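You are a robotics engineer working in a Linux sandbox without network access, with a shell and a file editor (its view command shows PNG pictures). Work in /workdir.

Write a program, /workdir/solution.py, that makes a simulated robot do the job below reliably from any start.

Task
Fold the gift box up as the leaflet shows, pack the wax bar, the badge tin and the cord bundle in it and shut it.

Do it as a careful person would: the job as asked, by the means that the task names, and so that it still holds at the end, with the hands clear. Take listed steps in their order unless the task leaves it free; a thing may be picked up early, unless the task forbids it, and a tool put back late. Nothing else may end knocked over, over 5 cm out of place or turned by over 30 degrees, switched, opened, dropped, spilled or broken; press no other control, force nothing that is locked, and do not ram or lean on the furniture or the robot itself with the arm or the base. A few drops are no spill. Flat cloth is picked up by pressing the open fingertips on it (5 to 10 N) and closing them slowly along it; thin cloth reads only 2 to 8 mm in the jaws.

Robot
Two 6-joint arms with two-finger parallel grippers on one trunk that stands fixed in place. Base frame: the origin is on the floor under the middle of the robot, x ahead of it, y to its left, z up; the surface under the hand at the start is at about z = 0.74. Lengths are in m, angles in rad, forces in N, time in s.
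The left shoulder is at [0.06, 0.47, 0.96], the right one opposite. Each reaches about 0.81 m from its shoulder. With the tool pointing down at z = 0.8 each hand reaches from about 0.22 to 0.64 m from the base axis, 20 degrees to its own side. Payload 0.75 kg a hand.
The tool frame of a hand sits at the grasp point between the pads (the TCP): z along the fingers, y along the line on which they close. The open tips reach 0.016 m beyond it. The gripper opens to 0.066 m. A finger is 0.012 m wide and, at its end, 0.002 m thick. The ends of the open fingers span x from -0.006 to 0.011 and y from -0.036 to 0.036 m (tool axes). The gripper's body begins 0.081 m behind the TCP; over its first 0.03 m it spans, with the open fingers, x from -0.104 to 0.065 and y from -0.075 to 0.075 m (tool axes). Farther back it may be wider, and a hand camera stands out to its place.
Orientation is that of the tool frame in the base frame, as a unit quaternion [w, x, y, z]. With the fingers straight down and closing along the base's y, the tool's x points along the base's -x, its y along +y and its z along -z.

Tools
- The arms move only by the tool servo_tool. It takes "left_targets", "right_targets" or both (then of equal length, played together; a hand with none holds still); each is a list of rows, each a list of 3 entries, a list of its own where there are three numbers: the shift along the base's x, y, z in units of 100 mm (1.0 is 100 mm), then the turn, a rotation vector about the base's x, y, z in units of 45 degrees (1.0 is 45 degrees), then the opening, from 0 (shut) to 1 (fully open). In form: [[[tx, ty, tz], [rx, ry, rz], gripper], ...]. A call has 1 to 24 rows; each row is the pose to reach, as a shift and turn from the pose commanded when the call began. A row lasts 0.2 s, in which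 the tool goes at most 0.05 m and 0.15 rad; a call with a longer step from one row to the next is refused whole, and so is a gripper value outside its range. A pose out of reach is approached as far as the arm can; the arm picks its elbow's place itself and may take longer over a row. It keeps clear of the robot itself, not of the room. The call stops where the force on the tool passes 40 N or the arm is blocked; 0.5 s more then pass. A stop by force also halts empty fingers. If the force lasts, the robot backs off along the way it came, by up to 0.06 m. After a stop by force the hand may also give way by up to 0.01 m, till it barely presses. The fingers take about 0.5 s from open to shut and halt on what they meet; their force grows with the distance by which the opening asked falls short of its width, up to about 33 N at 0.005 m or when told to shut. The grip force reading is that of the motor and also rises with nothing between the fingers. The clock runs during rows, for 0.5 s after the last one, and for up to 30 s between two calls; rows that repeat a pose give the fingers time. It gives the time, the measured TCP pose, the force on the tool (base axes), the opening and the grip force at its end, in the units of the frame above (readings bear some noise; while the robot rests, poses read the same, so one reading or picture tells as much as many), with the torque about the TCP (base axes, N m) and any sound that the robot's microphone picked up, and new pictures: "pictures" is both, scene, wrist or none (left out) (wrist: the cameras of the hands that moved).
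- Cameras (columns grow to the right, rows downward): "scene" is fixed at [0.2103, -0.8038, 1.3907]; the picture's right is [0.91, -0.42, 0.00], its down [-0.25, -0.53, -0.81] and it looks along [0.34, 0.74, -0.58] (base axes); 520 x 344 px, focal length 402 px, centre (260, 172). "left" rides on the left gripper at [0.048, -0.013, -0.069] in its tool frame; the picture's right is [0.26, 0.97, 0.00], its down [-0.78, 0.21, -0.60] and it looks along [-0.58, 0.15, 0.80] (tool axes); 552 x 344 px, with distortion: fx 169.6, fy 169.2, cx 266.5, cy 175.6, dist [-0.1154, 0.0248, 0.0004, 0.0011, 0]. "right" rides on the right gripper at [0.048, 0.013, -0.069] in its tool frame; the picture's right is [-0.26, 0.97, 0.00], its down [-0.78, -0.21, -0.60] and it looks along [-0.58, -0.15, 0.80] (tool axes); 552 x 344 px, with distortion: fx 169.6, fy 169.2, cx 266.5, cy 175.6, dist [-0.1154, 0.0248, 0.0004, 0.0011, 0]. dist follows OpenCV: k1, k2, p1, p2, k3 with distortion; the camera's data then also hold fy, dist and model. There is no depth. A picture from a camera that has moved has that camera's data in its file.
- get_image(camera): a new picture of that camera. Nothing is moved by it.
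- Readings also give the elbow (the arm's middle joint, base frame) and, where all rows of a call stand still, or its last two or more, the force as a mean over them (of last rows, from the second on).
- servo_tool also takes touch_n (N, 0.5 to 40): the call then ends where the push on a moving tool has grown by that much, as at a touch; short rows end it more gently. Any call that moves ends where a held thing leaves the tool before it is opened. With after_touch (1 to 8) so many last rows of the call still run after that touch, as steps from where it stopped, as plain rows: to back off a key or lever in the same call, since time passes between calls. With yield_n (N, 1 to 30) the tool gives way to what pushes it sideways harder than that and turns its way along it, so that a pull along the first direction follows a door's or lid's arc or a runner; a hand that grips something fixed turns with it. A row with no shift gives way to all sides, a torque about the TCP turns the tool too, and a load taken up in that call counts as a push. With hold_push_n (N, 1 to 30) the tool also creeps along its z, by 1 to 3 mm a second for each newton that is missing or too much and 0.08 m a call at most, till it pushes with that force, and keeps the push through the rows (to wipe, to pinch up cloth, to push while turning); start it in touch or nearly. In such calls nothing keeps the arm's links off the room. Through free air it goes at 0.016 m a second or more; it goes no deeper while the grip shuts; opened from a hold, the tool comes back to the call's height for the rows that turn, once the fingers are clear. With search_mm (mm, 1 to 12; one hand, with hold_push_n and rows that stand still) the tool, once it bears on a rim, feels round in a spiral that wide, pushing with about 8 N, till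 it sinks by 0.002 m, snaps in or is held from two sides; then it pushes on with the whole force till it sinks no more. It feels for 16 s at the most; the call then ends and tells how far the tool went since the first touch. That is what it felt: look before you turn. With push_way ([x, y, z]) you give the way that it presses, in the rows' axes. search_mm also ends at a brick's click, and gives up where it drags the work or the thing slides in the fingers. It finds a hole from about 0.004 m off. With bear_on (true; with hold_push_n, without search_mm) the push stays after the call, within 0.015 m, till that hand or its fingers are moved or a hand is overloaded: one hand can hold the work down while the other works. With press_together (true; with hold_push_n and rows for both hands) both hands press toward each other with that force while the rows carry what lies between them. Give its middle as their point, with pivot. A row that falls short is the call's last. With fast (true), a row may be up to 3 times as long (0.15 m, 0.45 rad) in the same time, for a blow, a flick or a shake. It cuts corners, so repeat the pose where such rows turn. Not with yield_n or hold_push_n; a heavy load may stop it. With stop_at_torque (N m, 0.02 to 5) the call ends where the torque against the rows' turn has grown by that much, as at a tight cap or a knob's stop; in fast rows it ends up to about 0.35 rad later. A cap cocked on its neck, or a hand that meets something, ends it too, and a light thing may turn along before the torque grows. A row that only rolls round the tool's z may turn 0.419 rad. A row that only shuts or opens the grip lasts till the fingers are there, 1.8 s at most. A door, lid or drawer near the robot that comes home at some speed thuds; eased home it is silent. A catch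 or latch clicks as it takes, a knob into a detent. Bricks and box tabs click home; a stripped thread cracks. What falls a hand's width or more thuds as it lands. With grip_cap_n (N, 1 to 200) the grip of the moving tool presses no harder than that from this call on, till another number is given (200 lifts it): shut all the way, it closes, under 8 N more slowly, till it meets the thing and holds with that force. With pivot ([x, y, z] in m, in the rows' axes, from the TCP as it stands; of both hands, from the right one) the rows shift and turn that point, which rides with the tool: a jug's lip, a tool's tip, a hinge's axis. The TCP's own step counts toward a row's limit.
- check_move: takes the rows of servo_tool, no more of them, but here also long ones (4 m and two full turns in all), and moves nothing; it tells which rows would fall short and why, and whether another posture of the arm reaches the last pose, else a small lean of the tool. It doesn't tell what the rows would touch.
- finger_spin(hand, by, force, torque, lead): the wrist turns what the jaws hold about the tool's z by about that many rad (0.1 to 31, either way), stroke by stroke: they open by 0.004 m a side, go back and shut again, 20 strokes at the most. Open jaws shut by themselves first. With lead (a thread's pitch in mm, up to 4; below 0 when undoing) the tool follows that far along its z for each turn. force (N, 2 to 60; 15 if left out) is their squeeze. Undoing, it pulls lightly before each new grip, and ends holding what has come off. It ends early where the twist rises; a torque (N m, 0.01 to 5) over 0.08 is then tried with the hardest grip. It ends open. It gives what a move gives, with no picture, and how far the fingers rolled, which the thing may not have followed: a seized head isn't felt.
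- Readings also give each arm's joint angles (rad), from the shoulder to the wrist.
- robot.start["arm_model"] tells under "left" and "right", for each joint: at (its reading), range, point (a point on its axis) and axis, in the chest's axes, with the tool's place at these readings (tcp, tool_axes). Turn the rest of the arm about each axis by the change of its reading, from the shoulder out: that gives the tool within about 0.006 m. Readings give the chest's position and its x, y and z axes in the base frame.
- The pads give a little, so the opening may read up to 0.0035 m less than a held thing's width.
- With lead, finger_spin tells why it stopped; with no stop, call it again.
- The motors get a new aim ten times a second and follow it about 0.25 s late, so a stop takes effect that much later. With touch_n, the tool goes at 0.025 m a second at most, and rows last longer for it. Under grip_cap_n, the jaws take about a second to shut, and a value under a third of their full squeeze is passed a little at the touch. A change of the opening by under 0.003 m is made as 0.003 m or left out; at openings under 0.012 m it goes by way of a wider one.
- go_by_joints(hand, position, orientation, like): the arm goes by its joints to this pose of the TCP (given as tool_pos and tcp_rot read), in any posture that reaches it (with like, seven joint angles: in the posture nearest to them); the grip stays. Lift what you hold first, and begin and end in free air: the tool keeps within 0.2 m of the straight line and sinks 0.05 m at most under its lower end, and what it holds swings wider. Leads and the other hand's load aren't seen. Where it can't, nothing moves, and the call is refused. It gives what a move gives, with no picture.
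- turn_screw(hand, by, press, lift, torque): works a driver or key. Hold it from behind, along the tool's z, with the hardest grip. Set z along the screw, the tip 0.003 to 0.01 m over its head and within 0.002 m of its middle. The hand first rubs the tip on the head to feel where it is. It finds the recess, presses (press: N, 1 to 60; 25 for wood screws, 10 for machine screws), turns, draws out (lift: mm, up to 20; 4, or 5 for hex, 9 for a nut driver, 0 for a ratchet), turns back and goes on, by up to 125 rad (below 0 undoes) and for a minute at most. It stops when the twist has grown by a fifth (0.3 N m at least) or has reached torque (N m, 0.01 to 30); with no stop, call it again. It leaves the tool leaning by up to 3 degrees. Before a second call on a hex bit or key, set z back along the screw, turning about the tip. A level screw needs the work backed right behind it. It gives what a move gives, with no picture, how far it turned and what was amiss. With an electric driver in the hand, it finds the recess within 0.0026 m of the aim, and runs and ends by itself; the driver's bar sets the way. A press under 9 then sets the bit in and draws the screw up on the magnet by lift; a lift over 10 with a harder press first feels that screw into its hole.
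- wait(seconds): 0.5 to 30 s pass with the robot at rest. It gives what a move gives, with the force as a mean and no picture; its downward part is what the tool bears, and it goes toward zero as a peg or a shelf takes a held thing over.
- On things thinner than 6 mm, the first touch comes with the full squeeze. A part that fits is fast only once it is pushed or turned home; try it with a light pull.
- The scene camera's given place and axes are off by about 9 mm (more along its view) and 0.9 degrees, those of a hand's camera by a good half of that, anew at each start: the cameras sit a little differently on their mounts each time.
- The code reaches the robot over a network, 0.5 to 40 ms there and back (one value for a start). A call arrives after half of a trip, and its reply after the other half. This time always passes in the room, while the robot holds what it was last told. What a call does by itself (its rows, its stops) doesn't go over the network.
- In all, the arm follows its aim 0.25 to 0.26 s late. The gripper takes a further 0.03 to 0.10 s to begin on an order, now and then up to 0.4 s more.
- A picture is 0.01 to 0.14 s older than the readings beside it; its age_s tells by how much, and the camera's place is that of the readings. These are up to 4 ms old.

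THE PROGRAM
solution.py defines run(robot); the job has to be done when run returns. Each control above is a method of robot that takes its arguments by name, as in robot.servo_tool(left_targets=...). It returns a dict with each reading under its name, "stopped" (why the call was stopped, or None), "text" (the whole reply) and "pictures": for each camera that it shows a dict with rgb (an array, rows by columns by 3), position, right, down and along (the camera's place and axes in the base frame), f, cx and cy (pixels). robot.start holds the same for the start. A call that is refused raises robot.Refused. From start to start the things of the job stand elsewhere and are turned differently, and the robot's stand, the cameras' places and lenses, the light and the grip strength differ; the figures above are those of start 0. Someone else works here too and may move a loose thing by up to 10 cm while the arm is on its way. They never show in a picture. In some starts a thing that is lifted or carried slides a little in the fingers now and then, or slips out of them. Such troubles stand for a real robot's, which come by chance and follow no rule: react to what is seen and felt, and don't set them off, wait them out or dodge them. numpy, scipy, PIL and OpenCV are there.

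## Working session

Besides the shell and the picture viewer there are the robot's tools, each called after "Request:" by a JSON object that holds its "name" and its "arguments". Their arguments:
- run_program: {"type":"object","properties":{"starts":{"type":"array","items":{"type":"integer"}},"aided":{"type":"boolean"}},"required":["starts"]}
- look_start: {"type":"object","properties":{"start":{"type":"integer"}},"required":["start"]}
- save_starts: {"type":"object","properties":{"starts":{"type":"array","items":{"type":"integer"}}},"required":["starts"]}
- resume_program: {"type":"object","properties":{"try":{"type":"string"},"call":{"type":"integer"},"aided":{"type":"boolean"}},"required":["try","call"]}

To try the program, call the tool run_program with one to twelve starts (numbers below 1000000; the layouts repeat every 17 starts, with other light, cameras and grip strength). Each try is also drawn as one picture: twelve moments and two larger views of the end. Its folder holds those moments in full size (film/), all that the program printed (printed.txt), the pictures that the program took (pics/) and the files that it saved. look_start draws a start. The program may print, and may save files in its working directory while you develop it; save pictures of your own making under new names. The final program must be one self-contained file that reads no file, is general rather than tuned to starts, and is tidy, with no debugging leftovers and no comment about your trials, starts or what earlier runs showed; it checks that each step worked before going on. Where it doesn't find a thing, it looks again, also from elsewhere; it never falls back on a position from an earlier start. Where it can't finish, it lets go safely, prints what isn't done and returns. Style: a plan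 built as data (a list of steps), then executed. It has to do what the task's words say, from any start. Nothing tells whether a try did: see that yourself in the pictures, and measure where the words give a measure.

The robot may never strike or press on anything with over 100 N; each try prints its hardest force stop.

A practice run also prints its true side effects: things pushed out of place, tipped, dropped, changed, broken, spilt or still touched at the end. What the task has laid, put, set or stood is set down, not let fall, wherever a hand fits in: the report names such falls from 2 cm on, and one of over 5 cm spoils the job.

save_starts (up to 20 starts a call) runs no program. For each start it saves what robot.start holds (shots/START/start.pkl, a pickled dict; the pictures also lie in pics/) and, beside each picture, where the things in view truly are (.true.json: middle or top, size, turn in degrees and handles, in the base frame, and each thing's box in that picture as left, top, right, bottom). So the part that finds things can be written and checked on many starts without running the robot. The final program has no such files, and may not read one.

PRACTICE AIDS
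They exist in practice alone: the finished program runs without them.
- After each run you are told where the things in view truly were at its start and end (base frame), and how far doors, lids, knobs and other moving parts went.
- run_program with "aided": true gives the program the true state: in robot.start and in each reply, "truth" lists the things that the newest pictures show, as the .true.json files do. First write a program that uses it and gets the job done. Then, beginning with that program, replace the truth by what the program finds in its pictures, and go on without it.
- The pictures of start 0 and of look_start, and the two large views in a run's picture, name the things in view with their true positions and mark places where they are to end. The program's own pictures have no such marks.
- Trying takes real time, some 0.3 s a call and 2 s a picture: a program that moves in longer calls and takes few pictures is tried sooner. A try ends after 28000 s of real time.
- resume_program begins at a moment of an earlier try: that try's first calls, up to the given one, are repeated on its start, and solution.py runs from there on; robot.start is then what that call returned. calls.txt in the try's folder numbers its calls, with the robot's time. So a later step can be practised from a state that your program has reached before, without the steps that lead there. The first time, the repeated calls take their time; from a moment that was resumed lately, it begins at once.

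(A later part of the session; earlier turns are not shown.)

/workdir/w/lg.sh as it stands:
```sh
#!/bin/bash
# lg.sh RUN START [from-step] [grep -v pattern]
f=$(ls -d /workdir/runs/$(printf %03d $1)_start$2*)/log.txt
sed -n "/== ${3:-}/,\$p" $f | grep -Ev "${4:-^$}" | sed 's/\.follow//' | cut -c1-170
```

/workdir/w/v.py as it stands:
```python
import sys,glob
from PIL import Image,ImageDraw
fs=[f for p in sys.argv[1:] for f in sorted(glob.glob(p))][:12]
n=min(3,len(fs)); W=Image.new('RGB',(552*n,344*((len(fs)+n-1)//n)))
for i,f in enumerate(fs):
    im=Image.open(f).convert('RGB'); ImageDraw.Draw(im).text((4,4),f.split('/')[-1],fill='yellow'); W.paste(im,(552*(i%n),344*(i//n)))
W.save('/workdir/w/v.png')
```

```bash
cd /workdir && w/lg.sh 29 7 find '^#.*(travel|approach|bear|press)' | cut -c1-150 | head -120
```

```text
== find at call 2
#2 look s 290/4/6 moved[4.8 7.5 6.8] err[12.8  4.5 -0.2] 
#2 look r 271/1/7 moved[-9.3 -6.6  0.1] err[ 3.5 -2.1 -0.1] 
#2 look l 125/0/2 moved[ 0.3  1.5 -0.1] err[ 3.8 -0.7 -0.2] 
#2 spot wax miss 2.5 at 569,56,-58 true 559,59,-61 z749 tilt0
#2 spot bad miss 4.3 at 615,-138,-82 true 614,-123,26 z749 tilt0
#2 spot cor miss 6.6 at 525,-57,-26 true 511,-57,-6 z749 tilt0
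== park at call 2
== side1 at call 3
#5 look r 109/8/4 moved[-2.3  0.7  0.2] err[ 1.5 -0.  -0. ] 
#6 13s drag_box r [-0 -28 9] L0 e[-0.4 1.7 0.2] F[-1 0 2] w66.0/0 | 390,-269,163 
#8 17s drag_box r [-75 -15 2] L1 e[16.1 -11.7 -0.9] F[10 1 17] w66.0/0 | 451,-297,158 
#9 18s drag_box r [3 -37 73] L1 e[1.1 0.9 -3.8] F[0 0 -3] w66.0/0 | 451,-297,158 
#10 look s 269/5/3 moved[-4.4 14.4 -5.2] err[ 2.6 -1.2 -0.2] 
#10 look r 119/5/0 moved[-0.8  0.3  0. ] err[ 1.8 -1.  -0.2] 
#12 look r 133/3/1 moved[-0.9 -0.2  0. ] err[ 0.9 -1.1 -0.2] 
#13 26s pry r [98 -1 12] L4 e[0.5 -0.6 1.5] F[-2 -1 2] w66.0/0 | 451,-297,158 
#14 look r 115/2/1 moved[-0.8  0.2 -0. ] err[ 0.1 -0.9 -0.2] 
#18 31s level_by_feel r [99 1 1] L3 e[0.2 0.6 0.4] F[-2 -2 23] w65.3/0 | 451,-297,158 
#19 32s level_by_feel r [98 1 1] L3 e[-0.0 0.6 -0.1] F[0 2 23] w65.5/0 | 451,-297,158 
#20 32s level_by_feel r [99 1 1] L3 e[0.0 0.7 -0.4] F[0 1 20] w65.5/0 | 451,-297,158 
#21 33s level_by_feel r [99 1 1] L2 e[0.2 0.9 -0.6] F[3 2 22] w66.0/0 | 451,-297,158 
#22 34s pry r [97 1 1] L2 e[0.7 1.2 -0.3] F[1 2 21] w61.2/14 | 451,-297,158 
#23 38s pry r [96 1 8] L11 e[0.2 1.3 -0.8] F[6 5 22] w60.5/15 | 451,-297,158 s+=16
#24 41s wait r [96 1 8] L11 e[0.2 1.3 -0.8] F[5 6 23] w60.2/14 | 451,-297,158 
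#25 44s pry r [95 1 12] L19 e[0.5 1.2 -1.4] F[6 5 24] w58.6/15 | 451,-297,158 s+=25
#26 48s wait r [95 1 12] L19 e[0.4 1.2 -1.4] F[6 6 24] w58.3/15 | 451,-297,158 
#27 50s pry r [94 1 13] L26 e[1.7 1.1 -4.4] F[6 3 22] w48.0/0 | 452,-297,158 s+=10
#29 52s pry r [95 1 14] L27 e[2.3 0.9 -3.6] F[3 3 11] w49.9/0 | 452,-297,158 
#30 54s pry r [93 -0 76] L27 e[1.0 -0.0 -2.2] F[1 1 -4] w66.0/0 | 457,-298,158 
#32 look r 133/6/1 moved[ 4.8 -1.7 -0.3] err[-1.1 -1.6 -0.5] s+=9(10)
#33 58s pry r [99 0 11] L4 e[1.1 0.2 0.3] F[-1 -2 2] w66.0/0 | 457,-298,158 
#34 look r 113/2/1 moved[-0.   0.7  0.1] err[-1.1 -0.9 -0.4] 
#38 63s level_by_feel r [99 1 2] L3 e[0.2 1.0 0.6] F[-3 -1 23] w65.3/0 | 457,-298,158 
#39 64s level_by_feel r [99 1 1] L3 e[0.0 1.1 0.1] F[-1 0 21] w65.5/0 | 457,-298,158 
#40 65s level_by_feel r [99 1 1] L2 e[0.1 1.1 -0.5] F[3 2 21] w65.8/0 | 457,-298,158 
#42 67s pry r [97 1 1] L3 e[0.6 1.4 -0.4] F[4 4 25] w59.5/14 | 456,-297,158 
#43 70s pry r [97 1 8] L11 e[0.4 1.4 -1.2] F[5 3 25] w58.3/14 | 456,-297,158 s+=26
#44 73s wait r [97 1 8] L11 e[0.3 1.3 -1.1] F[4 4 26] w58.3/14 | 456,-297,158 
#45 76s pry r [95 1 12] L18 e[-0.1 1.4 -1.7] F[5 5 25] w57.1/14 | 456,-297,158 s+=35
#46 79s wait r [95 1 12] L18 e[-0.1 1.3 -1.7] F[4 5 25] w57.1/14 | 456,-297,158 
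#47 82s pry r [95 1 14] L26 e[2.2 1.4 -3.1] F[8 6 26] w53.0/11 | 456,-297,158 s+=42
#48 85s wait r [95 1 14] L26 e[2.1 1.3 -3.1] F[7 6 26] w53.0/11 | 456,-297,158 
#49 87s pry r [93 1 18] L34 e[2.2 1.3 -3.6] F[9 6 29] w52.1/8 | 456,-297,158 s+=52
#51 97s wait r [92 1 18] L34 e[1.8 1.0 -3.4] F[7 5 25] w52.1/8 | 457,-297,158 
#52 98s pry r [94 1 18] L35 e[3.2 0.7 -2.8] F[7 5 11] w53.3/0 | 456,-297,158 s+=27
#53 100s pry r [90 1 78] L35 e[-0.8 1.2 -2.7] F[1 -0 -3] w65.5/0 | 460,-298,158 
#55 look r 134/6/1 moved[ 3.7  0.8 -0.1] err[-0.4 -0.1 -0.5] s+=26(27)
#56 106s bend r [119 1 65] L45 e[0.4 0.6 -0.3] F[-0 -1 2] w43.7/0 | 460,-298,158 
#57 108s bend r [91 0 19] L45 e[-0.8 0.2 -0.3] F[2 3 3] w43.7/0 | 460,-298,158 
#58 110s bend r [95 -1 24] L45 e[-1.1 -0.6 3.0] F[-1 -3 -1] w2.2/31 | 467,-302,158 s+=42
#59 look r 67/31/4 REJECTED moved[0. 0. 0.] err[-7.4  3.9 -0.5] 
#62 123s bend r [49 -0 24] L48 e[-6.6 -0.1 4.4] F[1 2 11] w1.9/31 | 463,-299,158 s+=138 be+=-2 fe+=-2
#63 134s wait r [49 -0 23] L48 e[-6.7 -0.1 3.9] F[-0 2 9] w1.9/31 | 462,-299,158 s+=138 be+=-6 fe+=-5
#64 136s bend r [77 -1 35] L5 e[-1.6 -0.6 6.3] F[-0 -1 8] w1.9/31 | 462,-299,158 s+=85 be+=-1 fe+=-1
#65 138s bend r [80 0 78] L5 e[0.7 0.3 -0.6] F[-0 -0 -3] w39.8/0 | 462,-299,158 s+=82
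#67 look r 145/6/2 moved[-0.4 -0.9  0.3] err[-2.8  0.  -0.3] s+=84(82)
== side2 at call 67
#69 look r 126/19/21 moved[-1.7 -0.2  0.1] err[-4.5 -0.2 -0.2] s+=86(82)
#70 143s carry_box r [77 2 24] L0 e[0.6 2.0 -1.0] F[-1 -0 2] w49.9/0 | 462,-299,158 
#71 144s carry_box r [76 2 23] L0 e[-0.6 2.5 -2.1] F[-1 -0 4] w1.9/31 | 461,-298,158 s+=89
#72 146s carry_box r [188 72 27] L0 e[1.2 0.1 1.8] F[-2 -4 -3] w1.9/31 | 332,-311,165 tilt1 z2 
#73 148s carry_box r [77 -2 80] L0 e[0.5 -1.8 -0.3] F[-1 0 -4] w49.7/0 | 332,-312,165 s+=82
#74 look s 291/15/4 moved[-3.7  0.   0.3] err[-4.6 -3.2  0.3] s+=86(82)
#74 look r 124/14/12 moved[-2.5  0.4  0.1] err[-7.1 -2.7  0.3] s+=86(82)
#76 look r 97/4/24 moved[ 1.4 -1.   0. ] err[-5.8 -3.8  0.3] s+=86(82)
#77 154s pry r [-95 2 12] L4 e[2.3 1.9 1.3] F[2 1 1] w65.5/0 | 332,-312,165 
#78 look r 88/2/10 moved[ 0.8 -0.   0. ] err[-4.9 -3.8  0.3] s+=86(82)
#82 159s level_by_feel r [-98 0 1] L3 e[-0.4 0.4 -0.2] F[0 -1 29] w64.8/0 | 332,-312,165 
#83 160s level_by_feel r [-98 0 1] L3 e[0.1 0.4 -0.4] F[-3 -2 18] w65.5/0 | 332,-312,165 
#84 160s level_by_feel r [-97 0 1] L2 e[0.7 0.4 -0.6] F[-7 -4 13] w65.3/0 | 332,-312,165 
#87 163s pry r [-96 1 1] L2 e[-0.2 0.7 -0.9] F[-8 -4 22] w63.6/15 | 332,-312,165 
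#88 167s pry r [-94 2 8] L11 e[1.3 1.8 -1.2] F[-10 -6 20] w62.6/14 | 330,-311,165 s-=18
#90 171s wait r [-94 2 8] L11 e[2.1 1.9 -1.0] F[-8 -4 23] w62.4/15 | 329,-311,165 
#91 174s pry r [-92 2 12] L18 e[2.4 2.0 -1.4] F[-10 -7 22] w61.7/15 | 329,-311,165 s-=27
#92 178s wait r [-91 2 12] L18 e[2.8 2.3 -1.4] F[-9 -5 20] w61.4/15 | 329,-312,165 
#93 180s pry r [-90 2 16] L26 e[2.4 2.2 -1.6] F[-5 -2 25] w60.2/15 | 329,-312,165 s-=37
#94 184s wait r [-90 2 16] L26 e[2.7 2.3 -1.6] F[-7 -3 23] w60.2/14 | 328,-311,165 
#95 186s pry r [-88 3 18] L33 e[1.7 2.8 -3.8] F[-9 1 32] w52.6/7 | 323,-311,164 s-=40
#98 196s wait r [-87 3 18] L33 e[2.3 3.0 -3.9] F[-5 1 29] w52.6/6 | 323,-311,164 
#99 198s pry r [-88 3 18] L34 e[1.7 2.8 -3.1] F[-2 -1 14] w53.5/0 | 323,-311,164 s-=19
#100 200s pry r [-89 -2 83] L35 e[0.3 -1.8 1.6] F[0 -0 -2] w65.8/0 | 321,-311,164 
#102 look r 91/3/4 moved[-8.7  1.1 -1.2] err[-2.6 -3.7  0.1] s+=86(82) s-=19(19)
#103 206s bend r [-122 1 65] L45 e[-1.0 0.8 -0.4] F[6 3 2] w43.7/0 | 321,-311,164 
#104 208s bend r [-98 1 19] L45 e[0.5 1.4 -0.7] F[-7 -3 -4] w43.7/0 | 321,-311,164 
#105 210s bend r [-100 0 26] L45 e[1.2 0.2 0.5] F[0 -0 -1] w2.2/31 | 314,-310,165 s-=41
#106 look r 28/9/1 REJECTED moved[0. 0. 0.] err[ 3.4 -4.7 -0.9] s+=86(82)
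#109 223s bend r [-49 -3 26] L49 e[1.4 -2.7 2.2] F[3 -1 16] w1.9/31 | 323,-309,164 s+=73 s-=139 be-=-4 fe-=-4
#110 233s wait r [-49 -3 26] L49 e[1.8 -2.7 1.7] F[1 -1 13] w1.9/31 | 323,-309,164 s+=72 s-=140 be-=-8 fe-=-8
#111 236s bend r [-83 -1 40] L4 e[-3.9 -0.7 3.6] F[2 3 9] w1.9/31 | 325,-314,166 s-=86 be-=-1 fe-=-1
#112 238s bend r [-81 2 86] L5 e[-1.7 1.6 -0.2] F[0 0 -4] w39.8/0 | 325,-314,166 s-=83
#114 look r 72/12/1 moved[-1.9  0.8 -0.3] err[-8.5  0.2 -2.1] s+=86(72) s-=76(83)
== clear at call 114
#118 spot wax miss 1.5 at 565,55,-61 true 559,59,-61 z749 tilt0
#119 250s drag_item l [-139 -424 26] L25 e[-2.6 0.1 1.8] F[-2 1 2] w0.0/24 | 325,-314,166 
#121 255s drag_item l [-30 -469 18] L1 e[-2.8 1.4 0.5] F[-10 5 6] w0.0/24 | 325,-314,166 
#122 256s drag_item l [-29 -469 71] L0 e[1.1 -0.1 -6.5] F[1 1 -3] w0.0/24 | 325,-314,166 
#125 spot wax miss 0.8 at 472,130,-61 true 467,133,-60 z749 tilt0
#127 spot wax miss 0.7 at 472,130,-60 true 467,133,-60 z749 tilt0
#128 263s pick l [-27 -469 4] L0 e[-0.4 0.8 1.9] F[-0 0 2] w65.8/0 | 325,-314,166 
#129 265s pick l [-26 -469 3] L0 e[0.6 0.5 0.3] F[5 -2 4] w39.1/18 | 325,-314,166 
#132 270s set_down l [55 -646 3] L0 e[2.2 -1.7 0.6] F[3 -1 7] w39.4/18 | 325,-314,166 
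#133 273s set_down l [52 -646 72] L0 e[-0.7 -1.1 0.1] F[0 -0 -2] w52.3/0 | 325,-314,166 
#137 spot cor miss 0.6 at 512,-59,-6 true 511,-57,-6 z749 tilt0
#138 284s drag_item r [-119 -298 24] L13 e[-2.8 1.5 -0.2] F[0 -1 2] w0.0/24 | 325,-314,166 
#141 290s drag_item r [31 -351 17] L10 e[0.3 3.2 0.2] F[3 9 1] w0.0/24 | 325,-314,166 
#142 292s drag_item r [32 -349 73] L10 e[0.3 1.7 -4.3] F[-1 -1 -3] w0.0/24 | 325,-314,166 
#146 spot cor miss 1.7 at 450,-14,-1 true 444,-10,0 z749 tilt0
#148 spot cor miss 1.0 at 449,-13,-1 true 444,-10,0 z749 tilt0
#149 306s drag_item l [-44 -326 25] L16 e[-0.0 0.0 0.3] F[-2 1 1] w24.0/0 | 325,-314,166 
#152 310s drag_item l [25 -375 17] L0 e[-1.0 -0.4 -0.6] F[-8 6 2] w0.0/6 | 325,-314,166 
#153 312s drag_item l [25 -376 72] L0 e[-0.2 -1.3 -4.8] F[1 1 -3] w0.0/6 | 325,-314,166 
#156 spot cor miss 0.9 at 401,51,-2 true 396,53,-2 z749 tilt0
#158 spot cor miss 0.7 at 401,52,-2 true 396,53,-2 z749 tilt0
#159 320s pick l [21 -375 2] L0 e[1.1 0.1 -0.6] F[1 -0 2] w65.8/0 | 325,-314,166 
#160 322s pick l [21 -375 1] L0 e[1.1 0.4 -1.7] F[-2 1 5] w44.2/18 | 325,-314,166 
#163 328s set_down l [-43 -674 2] L0 e[0.2 -1.2 -0.1] F[-1 0 2] w44.2/17 | 325,-314,166 
#164 330s set_down l [-42 -673 70] L1 e[1.6 -1.0 -2.4] F[0 0 -4] w57.1/0 | 325,-314,166 
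#168 spot bad miss 1.8 at 613,-126,13 true 614,-123,26 z749 tilt0
#169 341s drag_item r [-232 -262 22] L23 e[0.5 0.4 -2.7] F[-1 -0 2] w0.0/24 | 325,-314,166 
```

```bash
cd /workdir && w/lg.sh 33 3 startfront '^#.*(travel|approach|bear|press|level_by)' | cut -c1-170 | head -75; w/lg.sh 40 3 off '^#.*(travel|approach|bear|press|level_by|pry|wait|squash|bend)' | cut -c1-170 | head -60
```

```text
== startfront at call 297
#301 look l 87/6/2 moved[-0.1  0.5 -0.1] err[-6.2 -2.  -0.5] 
#302 601s pry l [1 -159 12] L3 e[0.8 -1.0 1.7] F[-1 1 2] w64.8/0 | 349,2,180 
#303 look l 77/3/1 moved[ 0.5  0.8 -0.1] err[-5.7 -1.2 -0.7] 
#310 610s pry l [1 -158 2] L2 e[0.5 -0.6 -0.1] F[2 -3 21] w59.7/14 | 349,3,180 
#311 612s pry l [1 -157 9] L11 e[0.5 -0.2 -0.5] F[5 -7 23] w59.1/14 | 349,3,180 rim=8 inner=8
#312 616s wait l [1 -157 9] L11 e[0.6 -0.2 -0.4] F[5 -6 24] w59.1/13 | 349,3,180 
#313 619s pry l [0 -157 12] L19 e[0.5 -2.3 -1.3] F[5 -10 24] w54.9/12 | 349,3,180 rim=12 inner=13
#314 622s wait l [0 -157 12] L19 e[0.5 -2.2 -1.3] F[6 -9 24] w54.9/12 | 349,3,180 
#315 625s pry l [0 -156 16] L27 e[0.2 -2.3 -1.8] F[7 -10 23] w54.3/11 | 349,3,180 rim=14 inner=19
#316 628s wait l [0 -156 16] L27 e[0.2 -2.2 -1.7] F[5 -10 24] w54.3/11 | 349,2,180 
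#317 630s pry l [0 -154 19] L35 e[0.2 -3.5 -2.8] F[7 -12 26] w51.9/8 | 349,2,180 inner=27
#318 634s wait l [0 -154 19] L35 e[0.3 -3.3 -2.8] F[7 -11 25] w51.9/8 | 349,2,180 rim=11 inner=29
#319 636s pry l [-0 -152 21] L41 e[-0.4 -3.4 -3.8] F[7 -12 24] w50.1/5 | 349,2,180 rim=5 inner=42
#320 638s pry l [-1 -151 21] L42 e[-0.7 -2.6 -3.3] F[2 -6 10] w51.3/0 | 350,1,180 rim=1 inner=17
#321 640s pry l [0 -150 82] L42 e[0.4 -1.9 -1.9] F[0 -0 -4] w65.7/0 | 350,-4,180 
#323 look l 86/4/1 moved[-0.7 -5.3 -0.3] err[-7.4 -0.5 -0.9] rim=7(1) inner=8(17)
== frontears at call 323
#327 look r 163/9/2 moved[ 1.  -0.2  0.4] err[-6.4 -0.7 -0.6] rim=8(1) inner=8(17)
#328 653s hold_down r [0 211 8] L0 e[0.1 1.3 -1.4] F[-0 -3 2] w66.0/0 | 350,-4,180 
#332 look l 153/6/2 moved[ 1.  -0.1  0.1] err[-5.4 -0.9 -0.5] rim=7(1) inner=8(17)
#333 661s turn_ear l [93 -111 29] L0 e[1.6 0.3 -0.9] F[0 2 2] w39.9/0 | 350,-4,180 
#334 662s turn_ear l [90 -112 29] L0 e[1.6 -0.1 -1.3] F[2 -3 3] w1.8/30 | 349,-4,-180 
#337 675s turn_ear l [55 -48 31] L0 e[0.4 1.8 0.7] F[3 -5 -0] w1.8/31 | 349,-4,-180 tilt0 z2 fe+=143 back=-1 lid=1
#338 683s wait l [55 -47 31] L0 e[0.6 2.0 0.7] F[2 -4 1] w1.8/30 | 349,-4,-180 tilt0 z2 
#339 686s turn_ear l [41 -81 29] L0 e[0.2 1.0 -1.1] F[-3 6 -4] w1.8/30 | 349,-4,-180 fe+=84 back=-0 lid=0
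#340 688s turn_ear l [40 -82 84] L0 e[-0.3 0.3 -1.0] F[1 0 -3] w25.8/0 | 349,-4,-180 
#341 look s 244/21/0 moved[-0.9 -0.7  0.2] err[-5.2 -1.6 -0.3] rim=7(1) inner=8(17)
#341 look l 56/24/2 REJECTED moved[0. 0. 0.] err[-5.2 -1.6 -0.3] rim=7(1) inner=8(17)
#343 look l 140/5/2 moved[ 0.8 -1.  -0.2] err[-4.5 -2.6 -0.5] rim=6(1) inner=9(17) s-=91(90)
#344 696s turn_ear l [-89 -112 30] L0 e[1.0 -0.3 0.0] F[-1 1 2] w39.6/0 | 349,-4,-180 
#345 697s turn_ear l [-87 -112 30] L0 e[0.1 0.0 -0.1] F[-7 6 0] w1.8/30 | 349,-4,-180 s-=90
#348 710s turn_ear l [-54 -50 31] L0 e[0.6 -0.6 0.7] F[5 -8 0] w1.8/30 | 349,-4,-180 fe-=142
#349 718s wait l [-55 -50 30] L0 e[0.2 -0.3 0.2] F[5 -5 1] w1.8/30 | 349,-4,-180 
#350 721s turn_ear l [-40 -82 30] L0 e[0.2 -0.1 -0.0] F[-4 6 1] w1.8/30 | 349,-4,-180 fe-=84
#351 723s turn_ear l [-40 -84 82] L1 e[0.8 -1.6 -2.7] F[0 0 -3] w25.8/0 | 349,-4,-180 
#352 look s 249/0/1 moved[-0.6  0.4  0.1] err[-5.1 -2.2 -0.4] rim=7(1) inner=9(17)
#352 look l 69/21/1 REJECTED moved[0. 0. 0.] err[-5.1 -2.2 -0.4] rim=7(1) inner=9(17)
#353 726s lift_off r [-2 209 83] L0 e[-1.9 0.1 0.1] F[1 -0 -4] w66.0/0 | 349,-4,-180 
== raise at call 353
#356 look r 152/5/0 moved[-0.   0.7  0. ] err[-5.1 -1.5 -0.4] rim=7(1) inner=9(17)
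#357 729s hold_down r [1 216 10] L0 e[0.5 1.2 0.6] F[-1 -2 2] w66.0/0 | 349,-4,-180 
#360 look l 68/5/0 moved[ 0.1  0.2 -0. ] err[-5.  -1.3 -0.4] rim=6(1) inner=10(17)
#361 736s raise_front l [0 -184 65] L45 e[0.3 -2.0 -1.9] F[-1 1 1] w43.8/0 | 349,-4,-180 
#362 738s raise_front l [1 -160 19] L45 e[0.8 -0.9 -0.4] F[3 -2 3] w43.8/0 | 349,-4,-180 
#363 740s raise_front l [2 -159 30] L45 e[2.3 2.3 2.8] F[-4 5 -0] w2.1/30 | 348,-3,-180 tilt2 z2 back=1 front=4 rim=7 inner=30
#364 743s raise_front l [2 -149 54] L25 e[2.0 -2.8 -2.2] F[1 -1 -3] w1.8/30 | 348,-3,-180 tilt5 z8 back=4 front=10 rim=11 inner=39 lid=1
#365 747s raise_front l [2 -112 79] L4 e[1.7 -5.5 -5.3] F[6 -8 1] w1.8/30 | 348,-3,-180 tilt1 z2 fe+=86 back=1 front=53 rim=8 inner=31 lid=0 fe-=86
#366 750s raise_front l [1 -68 83] L27 e[1.0 -2.2 -4.5] F[8 -11 2] w1.8/30 | 348,-3,-180 fe+=90 back=0 front=90 rim=4 inner=23 s-=87 fe-=90
#367 760s wait l [1 -67 83] L27 e[0.9 -1.8 -4.4] F[5 -9 2] w1.8/30 | 348,-3,-180 
#368 762s raise_front l [1 -123 80] L16 e[1.3 -0.4 -0.3] F[-4 6 -2] w1.8/30 | 349,-3,-180 tilt2 z4 fe+=85 back=1 front=52 rim=1 inner=19 fe-=85
#369 764s raise_front l [-1 -125 131] L17 e[-1.3 -1.5 1.1] F[-1 -0 -4] w39.9/0 | 349,-3,-180 back=-0
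#370 look s 262/0/1 moved[-0.1  0.1  0. ] err[-5.  -2.2 -0.4] front=52(51) rim=8(1) inner=10(19) s-=90(87)
#370 look l 116/9/2 moved[ 0.6 -0.2 -0. ] err[-4.4 -2.3 -0.4] front=51(51) rim=8(1) inner=11(19)
== roll at call 370
#372 768s roll_over l [-2 -175 57] L32 e[-1.7 -1.7 -2.2] F[-1 0 1] w66.0/0 | 349,-3,-180 
#374 778s roll_over l [-0 -97 68] L31 e[-0.4 -6.6 -7.1] F[4 -7 2] w65.7/0 | 349,-3,-180 fe+=90 front=90 rim=5 inner=25 fe-=90
   inner r 27 off 1.5  outer r 49 off 43.1  front 90 curl 30
#375 780s roll_over l [-0 -89 62] L31 e[-0.2 -7.1 -6.6] F[4 -6 3] w65.7/0 | 349,-3,-180 rim=11 inner=36
   inner r 27 off 0.3  outer r 43 off 34.6  front 90 curl 47
#376 782s roll_over l [0 -83 54] L31 e[0.0 -7.8 -6.3] F[3 -6 6] w66.0/0 | 349,-3,-180 rim=19 inner=46
   inner r 28 off -0.4  outer r 36 off 28.1  front 90 curl 65
#377 784s roll_over l [-0 -78 45] L30 e[-0.4 -7.8 -6.7] F[3 -6 4] w65.7/0 | 349,-3,-180 rim=35 inner=48
   inner r 28 off -1.0  outer r 27 off 24.0  front 90 curl 83
#378 786s roll_over l [0 -71 40] L25 e[0.0 -5.0 -5.8] F[3 -5 4] w59.4/0 | 349,-3,-180 rim=48 inner=51 fe-=91
   inner r 32 off -0.8  outer r 26 off 15.5  front 90 curl 99
#379 788s roll_over l [1 -65 35] L20 e[0.5 -3.5 -4.6] F[2 -4 3] w45.9/0 | 349,-3,-180 s+=88 front=90 rim=60 inner=53
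   inner r 35 off -0.9  outer r 25 off 3.6  front 90 curl 113
#380 790s roll_over l [2 -64 28] L16 e[2.4 -1.3 -4.3] F[3 -5 4] w42.9/0 | 349,-3,-180 rim=71
   inner r 38 off -0.8  outer r 20 off 1.5  front 90 curl 124
#381 792s roll_over l [2 -68 20] L11 e[2.2 -2.9 -5.8] F[4 -7 5] w32.7/2 | 349,-3,-180 s+=89 front=88 rim=85 inner=59 s-=89 fe-=90
   inner r 39 off -0.5  outer r 15 off 0.3  front 88 curl 144
#382 794s roll_over l [2 -71 15] L7 e[2.0 -2.4 -5.3] F[3 -6 4] w25.5/1 | 349,-3,-180 rim=90 inner=66
   inner r 40 off -0.5  outer r 12 off 0.2  front 89 curl 156
#383 796s roll_over l [2 -73 15] L2 e[2.0 0.2 -2.1] F[5 -6 7] w20.7/18 | 349,-3,-180 inner=71
```

```bash
cd /workdir && w/lg.sh 43 3 '' '^#.*(travel|approach|bear|press|level_by|pry|wait|squash|bend)' | cut -c1-170 | sed '/== hold/,$d' | head -70; python3 w/v.py 'runs/034_start3/my_*' 'runs/033_start3/my_370*' 'runs/033_start3/my_360*'
```

```text
== wing2 at call 509
#511 look r 58/1/1 moved[ 0.5  0.4 -0.1] err[-5.2 -0.6  0.2] 
#512 1048s carry_box r [-77 -1 28] L0 e[-0.3 -1.3 2.7] F[-0 -1 1] w50.1/0 | 313,-83,174 
#513 1048s carry_box r [-76 -0 26] L0 e[0.8 -0.5 0.7] F[1 3 2] w1.8/30 | 313,-83,174 
#514 1050s carry_box r [-161 -12 27] L0 e[-0.4 1.3 1.4] F[7 9 1] w1.8/30 | 398,-83,177 tilt0 z2 
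#515 1052s carry_box r [-78 2 76] L1 e[-1.5 1.8 -5.3] F[0 -1 -2] w49.8/0 | 398,-83,177 
#516 look s 215/0/1 moved[ 0.3 -0.  -0.2] err[-5.6  0.5 -0.1] 
#516 look r 56/1/0 moved[ 0.7 -0.7 -0. ] err[-4.9 -0.2 -0.1] 
#518 look r 97/2/1 moved[-0.3  0.2  0.1] err[-5.1 -0.  -0. ] 
#519 1057s carry_box r [76 -0 25] L0 e[-0.9 -0.5 -0.1] F[-1 -1 2] w49.8/0 | 398,-83,177 
#520 1058s carry_box r [76 -1 25] L0 e[-0.8 -0.5 -0.8] F[-1 1 5] w1.8/30 | 400,-83,177 
#521 1060s carry_box r [-8 -1 27] L0 e[-0.9 1.1 0.6] F[5 6 1] w1.8/30 | 484,-81,-180 tilt1 z2 
#522 1062s carry_box r [75 2 80] L0 e[-1.9 1.7 -0.8] F[1 -0 -4] w49.8/0 | 484,-81,-180 
#523 look s 272/-0/1 moved[ 1.4 -0.3 -0.5] err[-5.6 -0.3 -0.5] 
#523 look r 104/2/1 moved[ 0.8 -0.8  0. ] err[-4.8 -1.2 -0.4] 
#525 look r 145/0/2 moved[ 0.1 -0.6 -0. ] err[-4.7 -1.8 -0.4] 
#527 look r 85/10/1 moved[-0.5  0.2 -0. ] err[-5.2 -1.5 -0.5] 
#552 look r 147/1/2 moved[8.4 2.9 0.5] err[-5.8 -1.7 -0.9] w+=20(24)
#554 look r 124/9/0 moved[-0.1  0.   0. ] err[-5.9 -1.6 -0.9] w+=21(24)
#568 look r 148/1/2 moved[10.2  3.9  1.2] err[-5.7 -2.7 -0.7] w+=32(33)
#578 look r 114/1/0 moved[-2.4  0.7 -0.2] err[-5.1 -2.8  0. ] w+=67(68)
#592 look r 104/2/2 moved[-2.1  2.4  2.6] err[-6.2 -1.3 -0.4] w+=92(96)
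#593 1222s carry_box r [77 -1 25] L0 e[1.0 -0.8 -0.4] F[-0 1 3] w50.4/0 | 515,-71,-176 
#594 1223s carry_box r [78 -1 24] L0 e[1.8 -1.3 -1.2] F[1 -0 4] w1.8/30 | 514,-70,-176 
#595 1224s carry_box r [106 3 25] L0 e[-2.2 1.4 -1.7] F[-7 -7 -3] w1.8/30 | 486,-82,-179 
#596 1226s carry_box r [77 1 80] L0 e[0.2 1.4 -1.3] F[-0 1 -3] w50.4/0 | 485,-83,-180 
#597 look s 267/-0/1 moved[ 1.9 -2.3  0.1] err[-6.1 -0.3  0.1] w+=91(96)
#597 look r 98/2/1 moved[-0.1 -0.8 -0. ] err[-6.2 -1.   0.1] w+=91(96)
#599 look r 116/0/2 moved[-0.1 -0.4  0.1] err[-6.2 -1.4  0.2] w+=95(96)
== flap at call 599
#601 look r 85/6/4 moved[ 0.1 -0.9  0. ] err[-6.1 -2.3  0.2] 
#603 look r 57/0/0 moved[ 0.  -0.1  0. ] err[-6.1 -2.3  0.2] 
#625 look r 86/4/1 moved[0.3 3.6 0.3] err[-6.8 -2.7 -0.5] flap=22(22)
#627 look r 57/-0/0 moved[ 0.   0.2 -0. ] err[-6.8 -2.5 -0.6] 
#643 look r 86/0/2 moved[1.1 7.8 0.5] err[-7.6 -3.7 -0.1] flap=30(30)
#653 look r 75/22/1 REJECTED moved[0. 0. 0.] err[-3.8  5.3 -0.1] 
#654 look s 209/1/1 moved[-2.5 -8.5  0.1] err[-6.3 -3.2 -0. ] flap=62(64) w-=92(90)
#654 look r 83/8/8 moved[-2.8  2.2 -0. ] err[-9.1 -1.1 -0.1] w+=101(96) w-=89(90)
#654 look s 209/1/1 moved[-2.5 -8.5  0.1] err[-6.3 -3.2 -0. ] flap=62(64) w-=92(90)
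#654 look r 83/8/8 moved[-2.8  2.2 -0. ] err[-9.1 -1.1 -0.1] w+=101(96) w-=89(90)
#654 look s 209/1/3 moved[-15.6   4.7   6. ] err[-5.4 -4.  -0.1] flap=62(64) w-=92(90)
#654 look r 83/8/9 moved[-3.4  2.7 -0. ] err[-8.8 -1.3 -0.1] w+=101(96) w-=89(90)
#654 look s 209/1/2 moved[-2.6  4.8 -5.9] err[-6.3 -3.9 -0. ] flap=62(64) w-=92(90)
#654 look r 83/8/9 moved[-2.8  2.6 -0. ] err[-9.1 -1.3 -0. ] w+=101(96) w-=89(90)
== topack at call 654
#656 look r 105/1/4 moved[ 2.3  0.5 -0.2] err[-6.8 -0.8 -0.2] w+=100(96)
#657 1360s carry_box r [78 2 25] L0 e[1.2 1.6 -0.9] F[-1 -1 2] w50.1/0 | 484,-71,-179 
#658 1361s carry_box r [79 2 23] L0 e[2.6 2.2 -2.7] F[3 3 2] w1.8/30 | 481,-71,-179 
#659 1363s carry_box r [156 -57 26] L0 e[1.0 -0.3 0.5] F[3 7 2] w1.8/30 | 404,-13,-179 tilt0 z2 
#660 1365s carry_box r [76 -1 82] L0 e[-0.3 -0.8 1.2] F[-0 1 -4] w49.8/0 | 404,-13,-179 
#661 look s 287/0/1 moved[0.2 1.5 0.1] err[-5.4 -1.6 -0.4] w+=100(96)
#661 look r 102/2/1 moved[-0.6  0.4 -0. ] err[-6.  -1.3 -0.5] w+=100(96)
#663 look r 98/3/0 moved[-0.1 -0.1  0. ] err[-6.1 -1.4 -0.4] w+=100(96)
#664 1369s carry_box r [77 0 26] L0 e[0.2 0.3 0.1] F[-2 -0 2] w49.8/0 | 404,-13,-179 
#665 1370s carry_box r [77 1 23] L0 e[0.9 1.3 -2.2] F[2 4 4] w1.8/27 | 403,-13,-179 
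#666 1371s carry_box r [116 -27 25] L0 e[1.8 1.0 -0.8] F[3 8 0] w1.8/28 | 364,14,-179 tilt0 z2 
#667 1373s carry_box r [78 1 80] L0 e[1.2 0.9 -1.0] F[0 0 -3] w50.4/0 | 364,14,-179 
#668 look s 263/-0/1 moved[-1.  -1.6 -0.1] err[-5.  -2.7 -0.9] w+=100(96)
#668 look r 103/2/1 moved[-0.3  1.1  0. ] err[-5.3 -1.6 -0.8] w+=100(96)
#670 look r 69/9/5 moved[-1.   0.4 -0.3] err[-6.3 -1.2 -1.1] w+=101(96)
#671 1380s drag_box r [0 207 9] L0 e[0.3 2.1 0.3] F[-2 -1 2] w66.0/0 | 364,14,-179 
#674 1384s drag_box r [45 176 3] L1 e[4.1 1.4 -0.2] F[-4 -2 3] w65.7/0 | 341,40,176 
#675 1386s drag_box r [8 201 78] L1 e[-0.6 -1.3 -0.1] F[-0 -0 -3] w66.0/0 | 341,40,176 
#676 look s 248/1/3 moved[12.5 -3.3 -4. ] err[-6.5 -3.3 -0.1] w+=101(96)
#676 look r 96/0/1 moved[ 1.7  0.4 -0.1] err[-4.8 -2.9 -0.2] w+=100(96)
== cord at call 676
#680 spot cor miss 0.9 at 542,325,86 true 543,330,86 z749 tilt0
#682 spot cor miss 1.0 at 541,324,86 true 543,330,86 z749 tilt0
#683 1400s pick l [-182 -302 4] L0 e[1.1 -1.0 -1.0] F[1 0 2] w66.0/0 | 341,40,176 
#684 1402s pick l [-182 -302 3] L0 e[1.7 -1.0 -2.0] F[0 0 6] w44.1/17 | 341,40,176 
```

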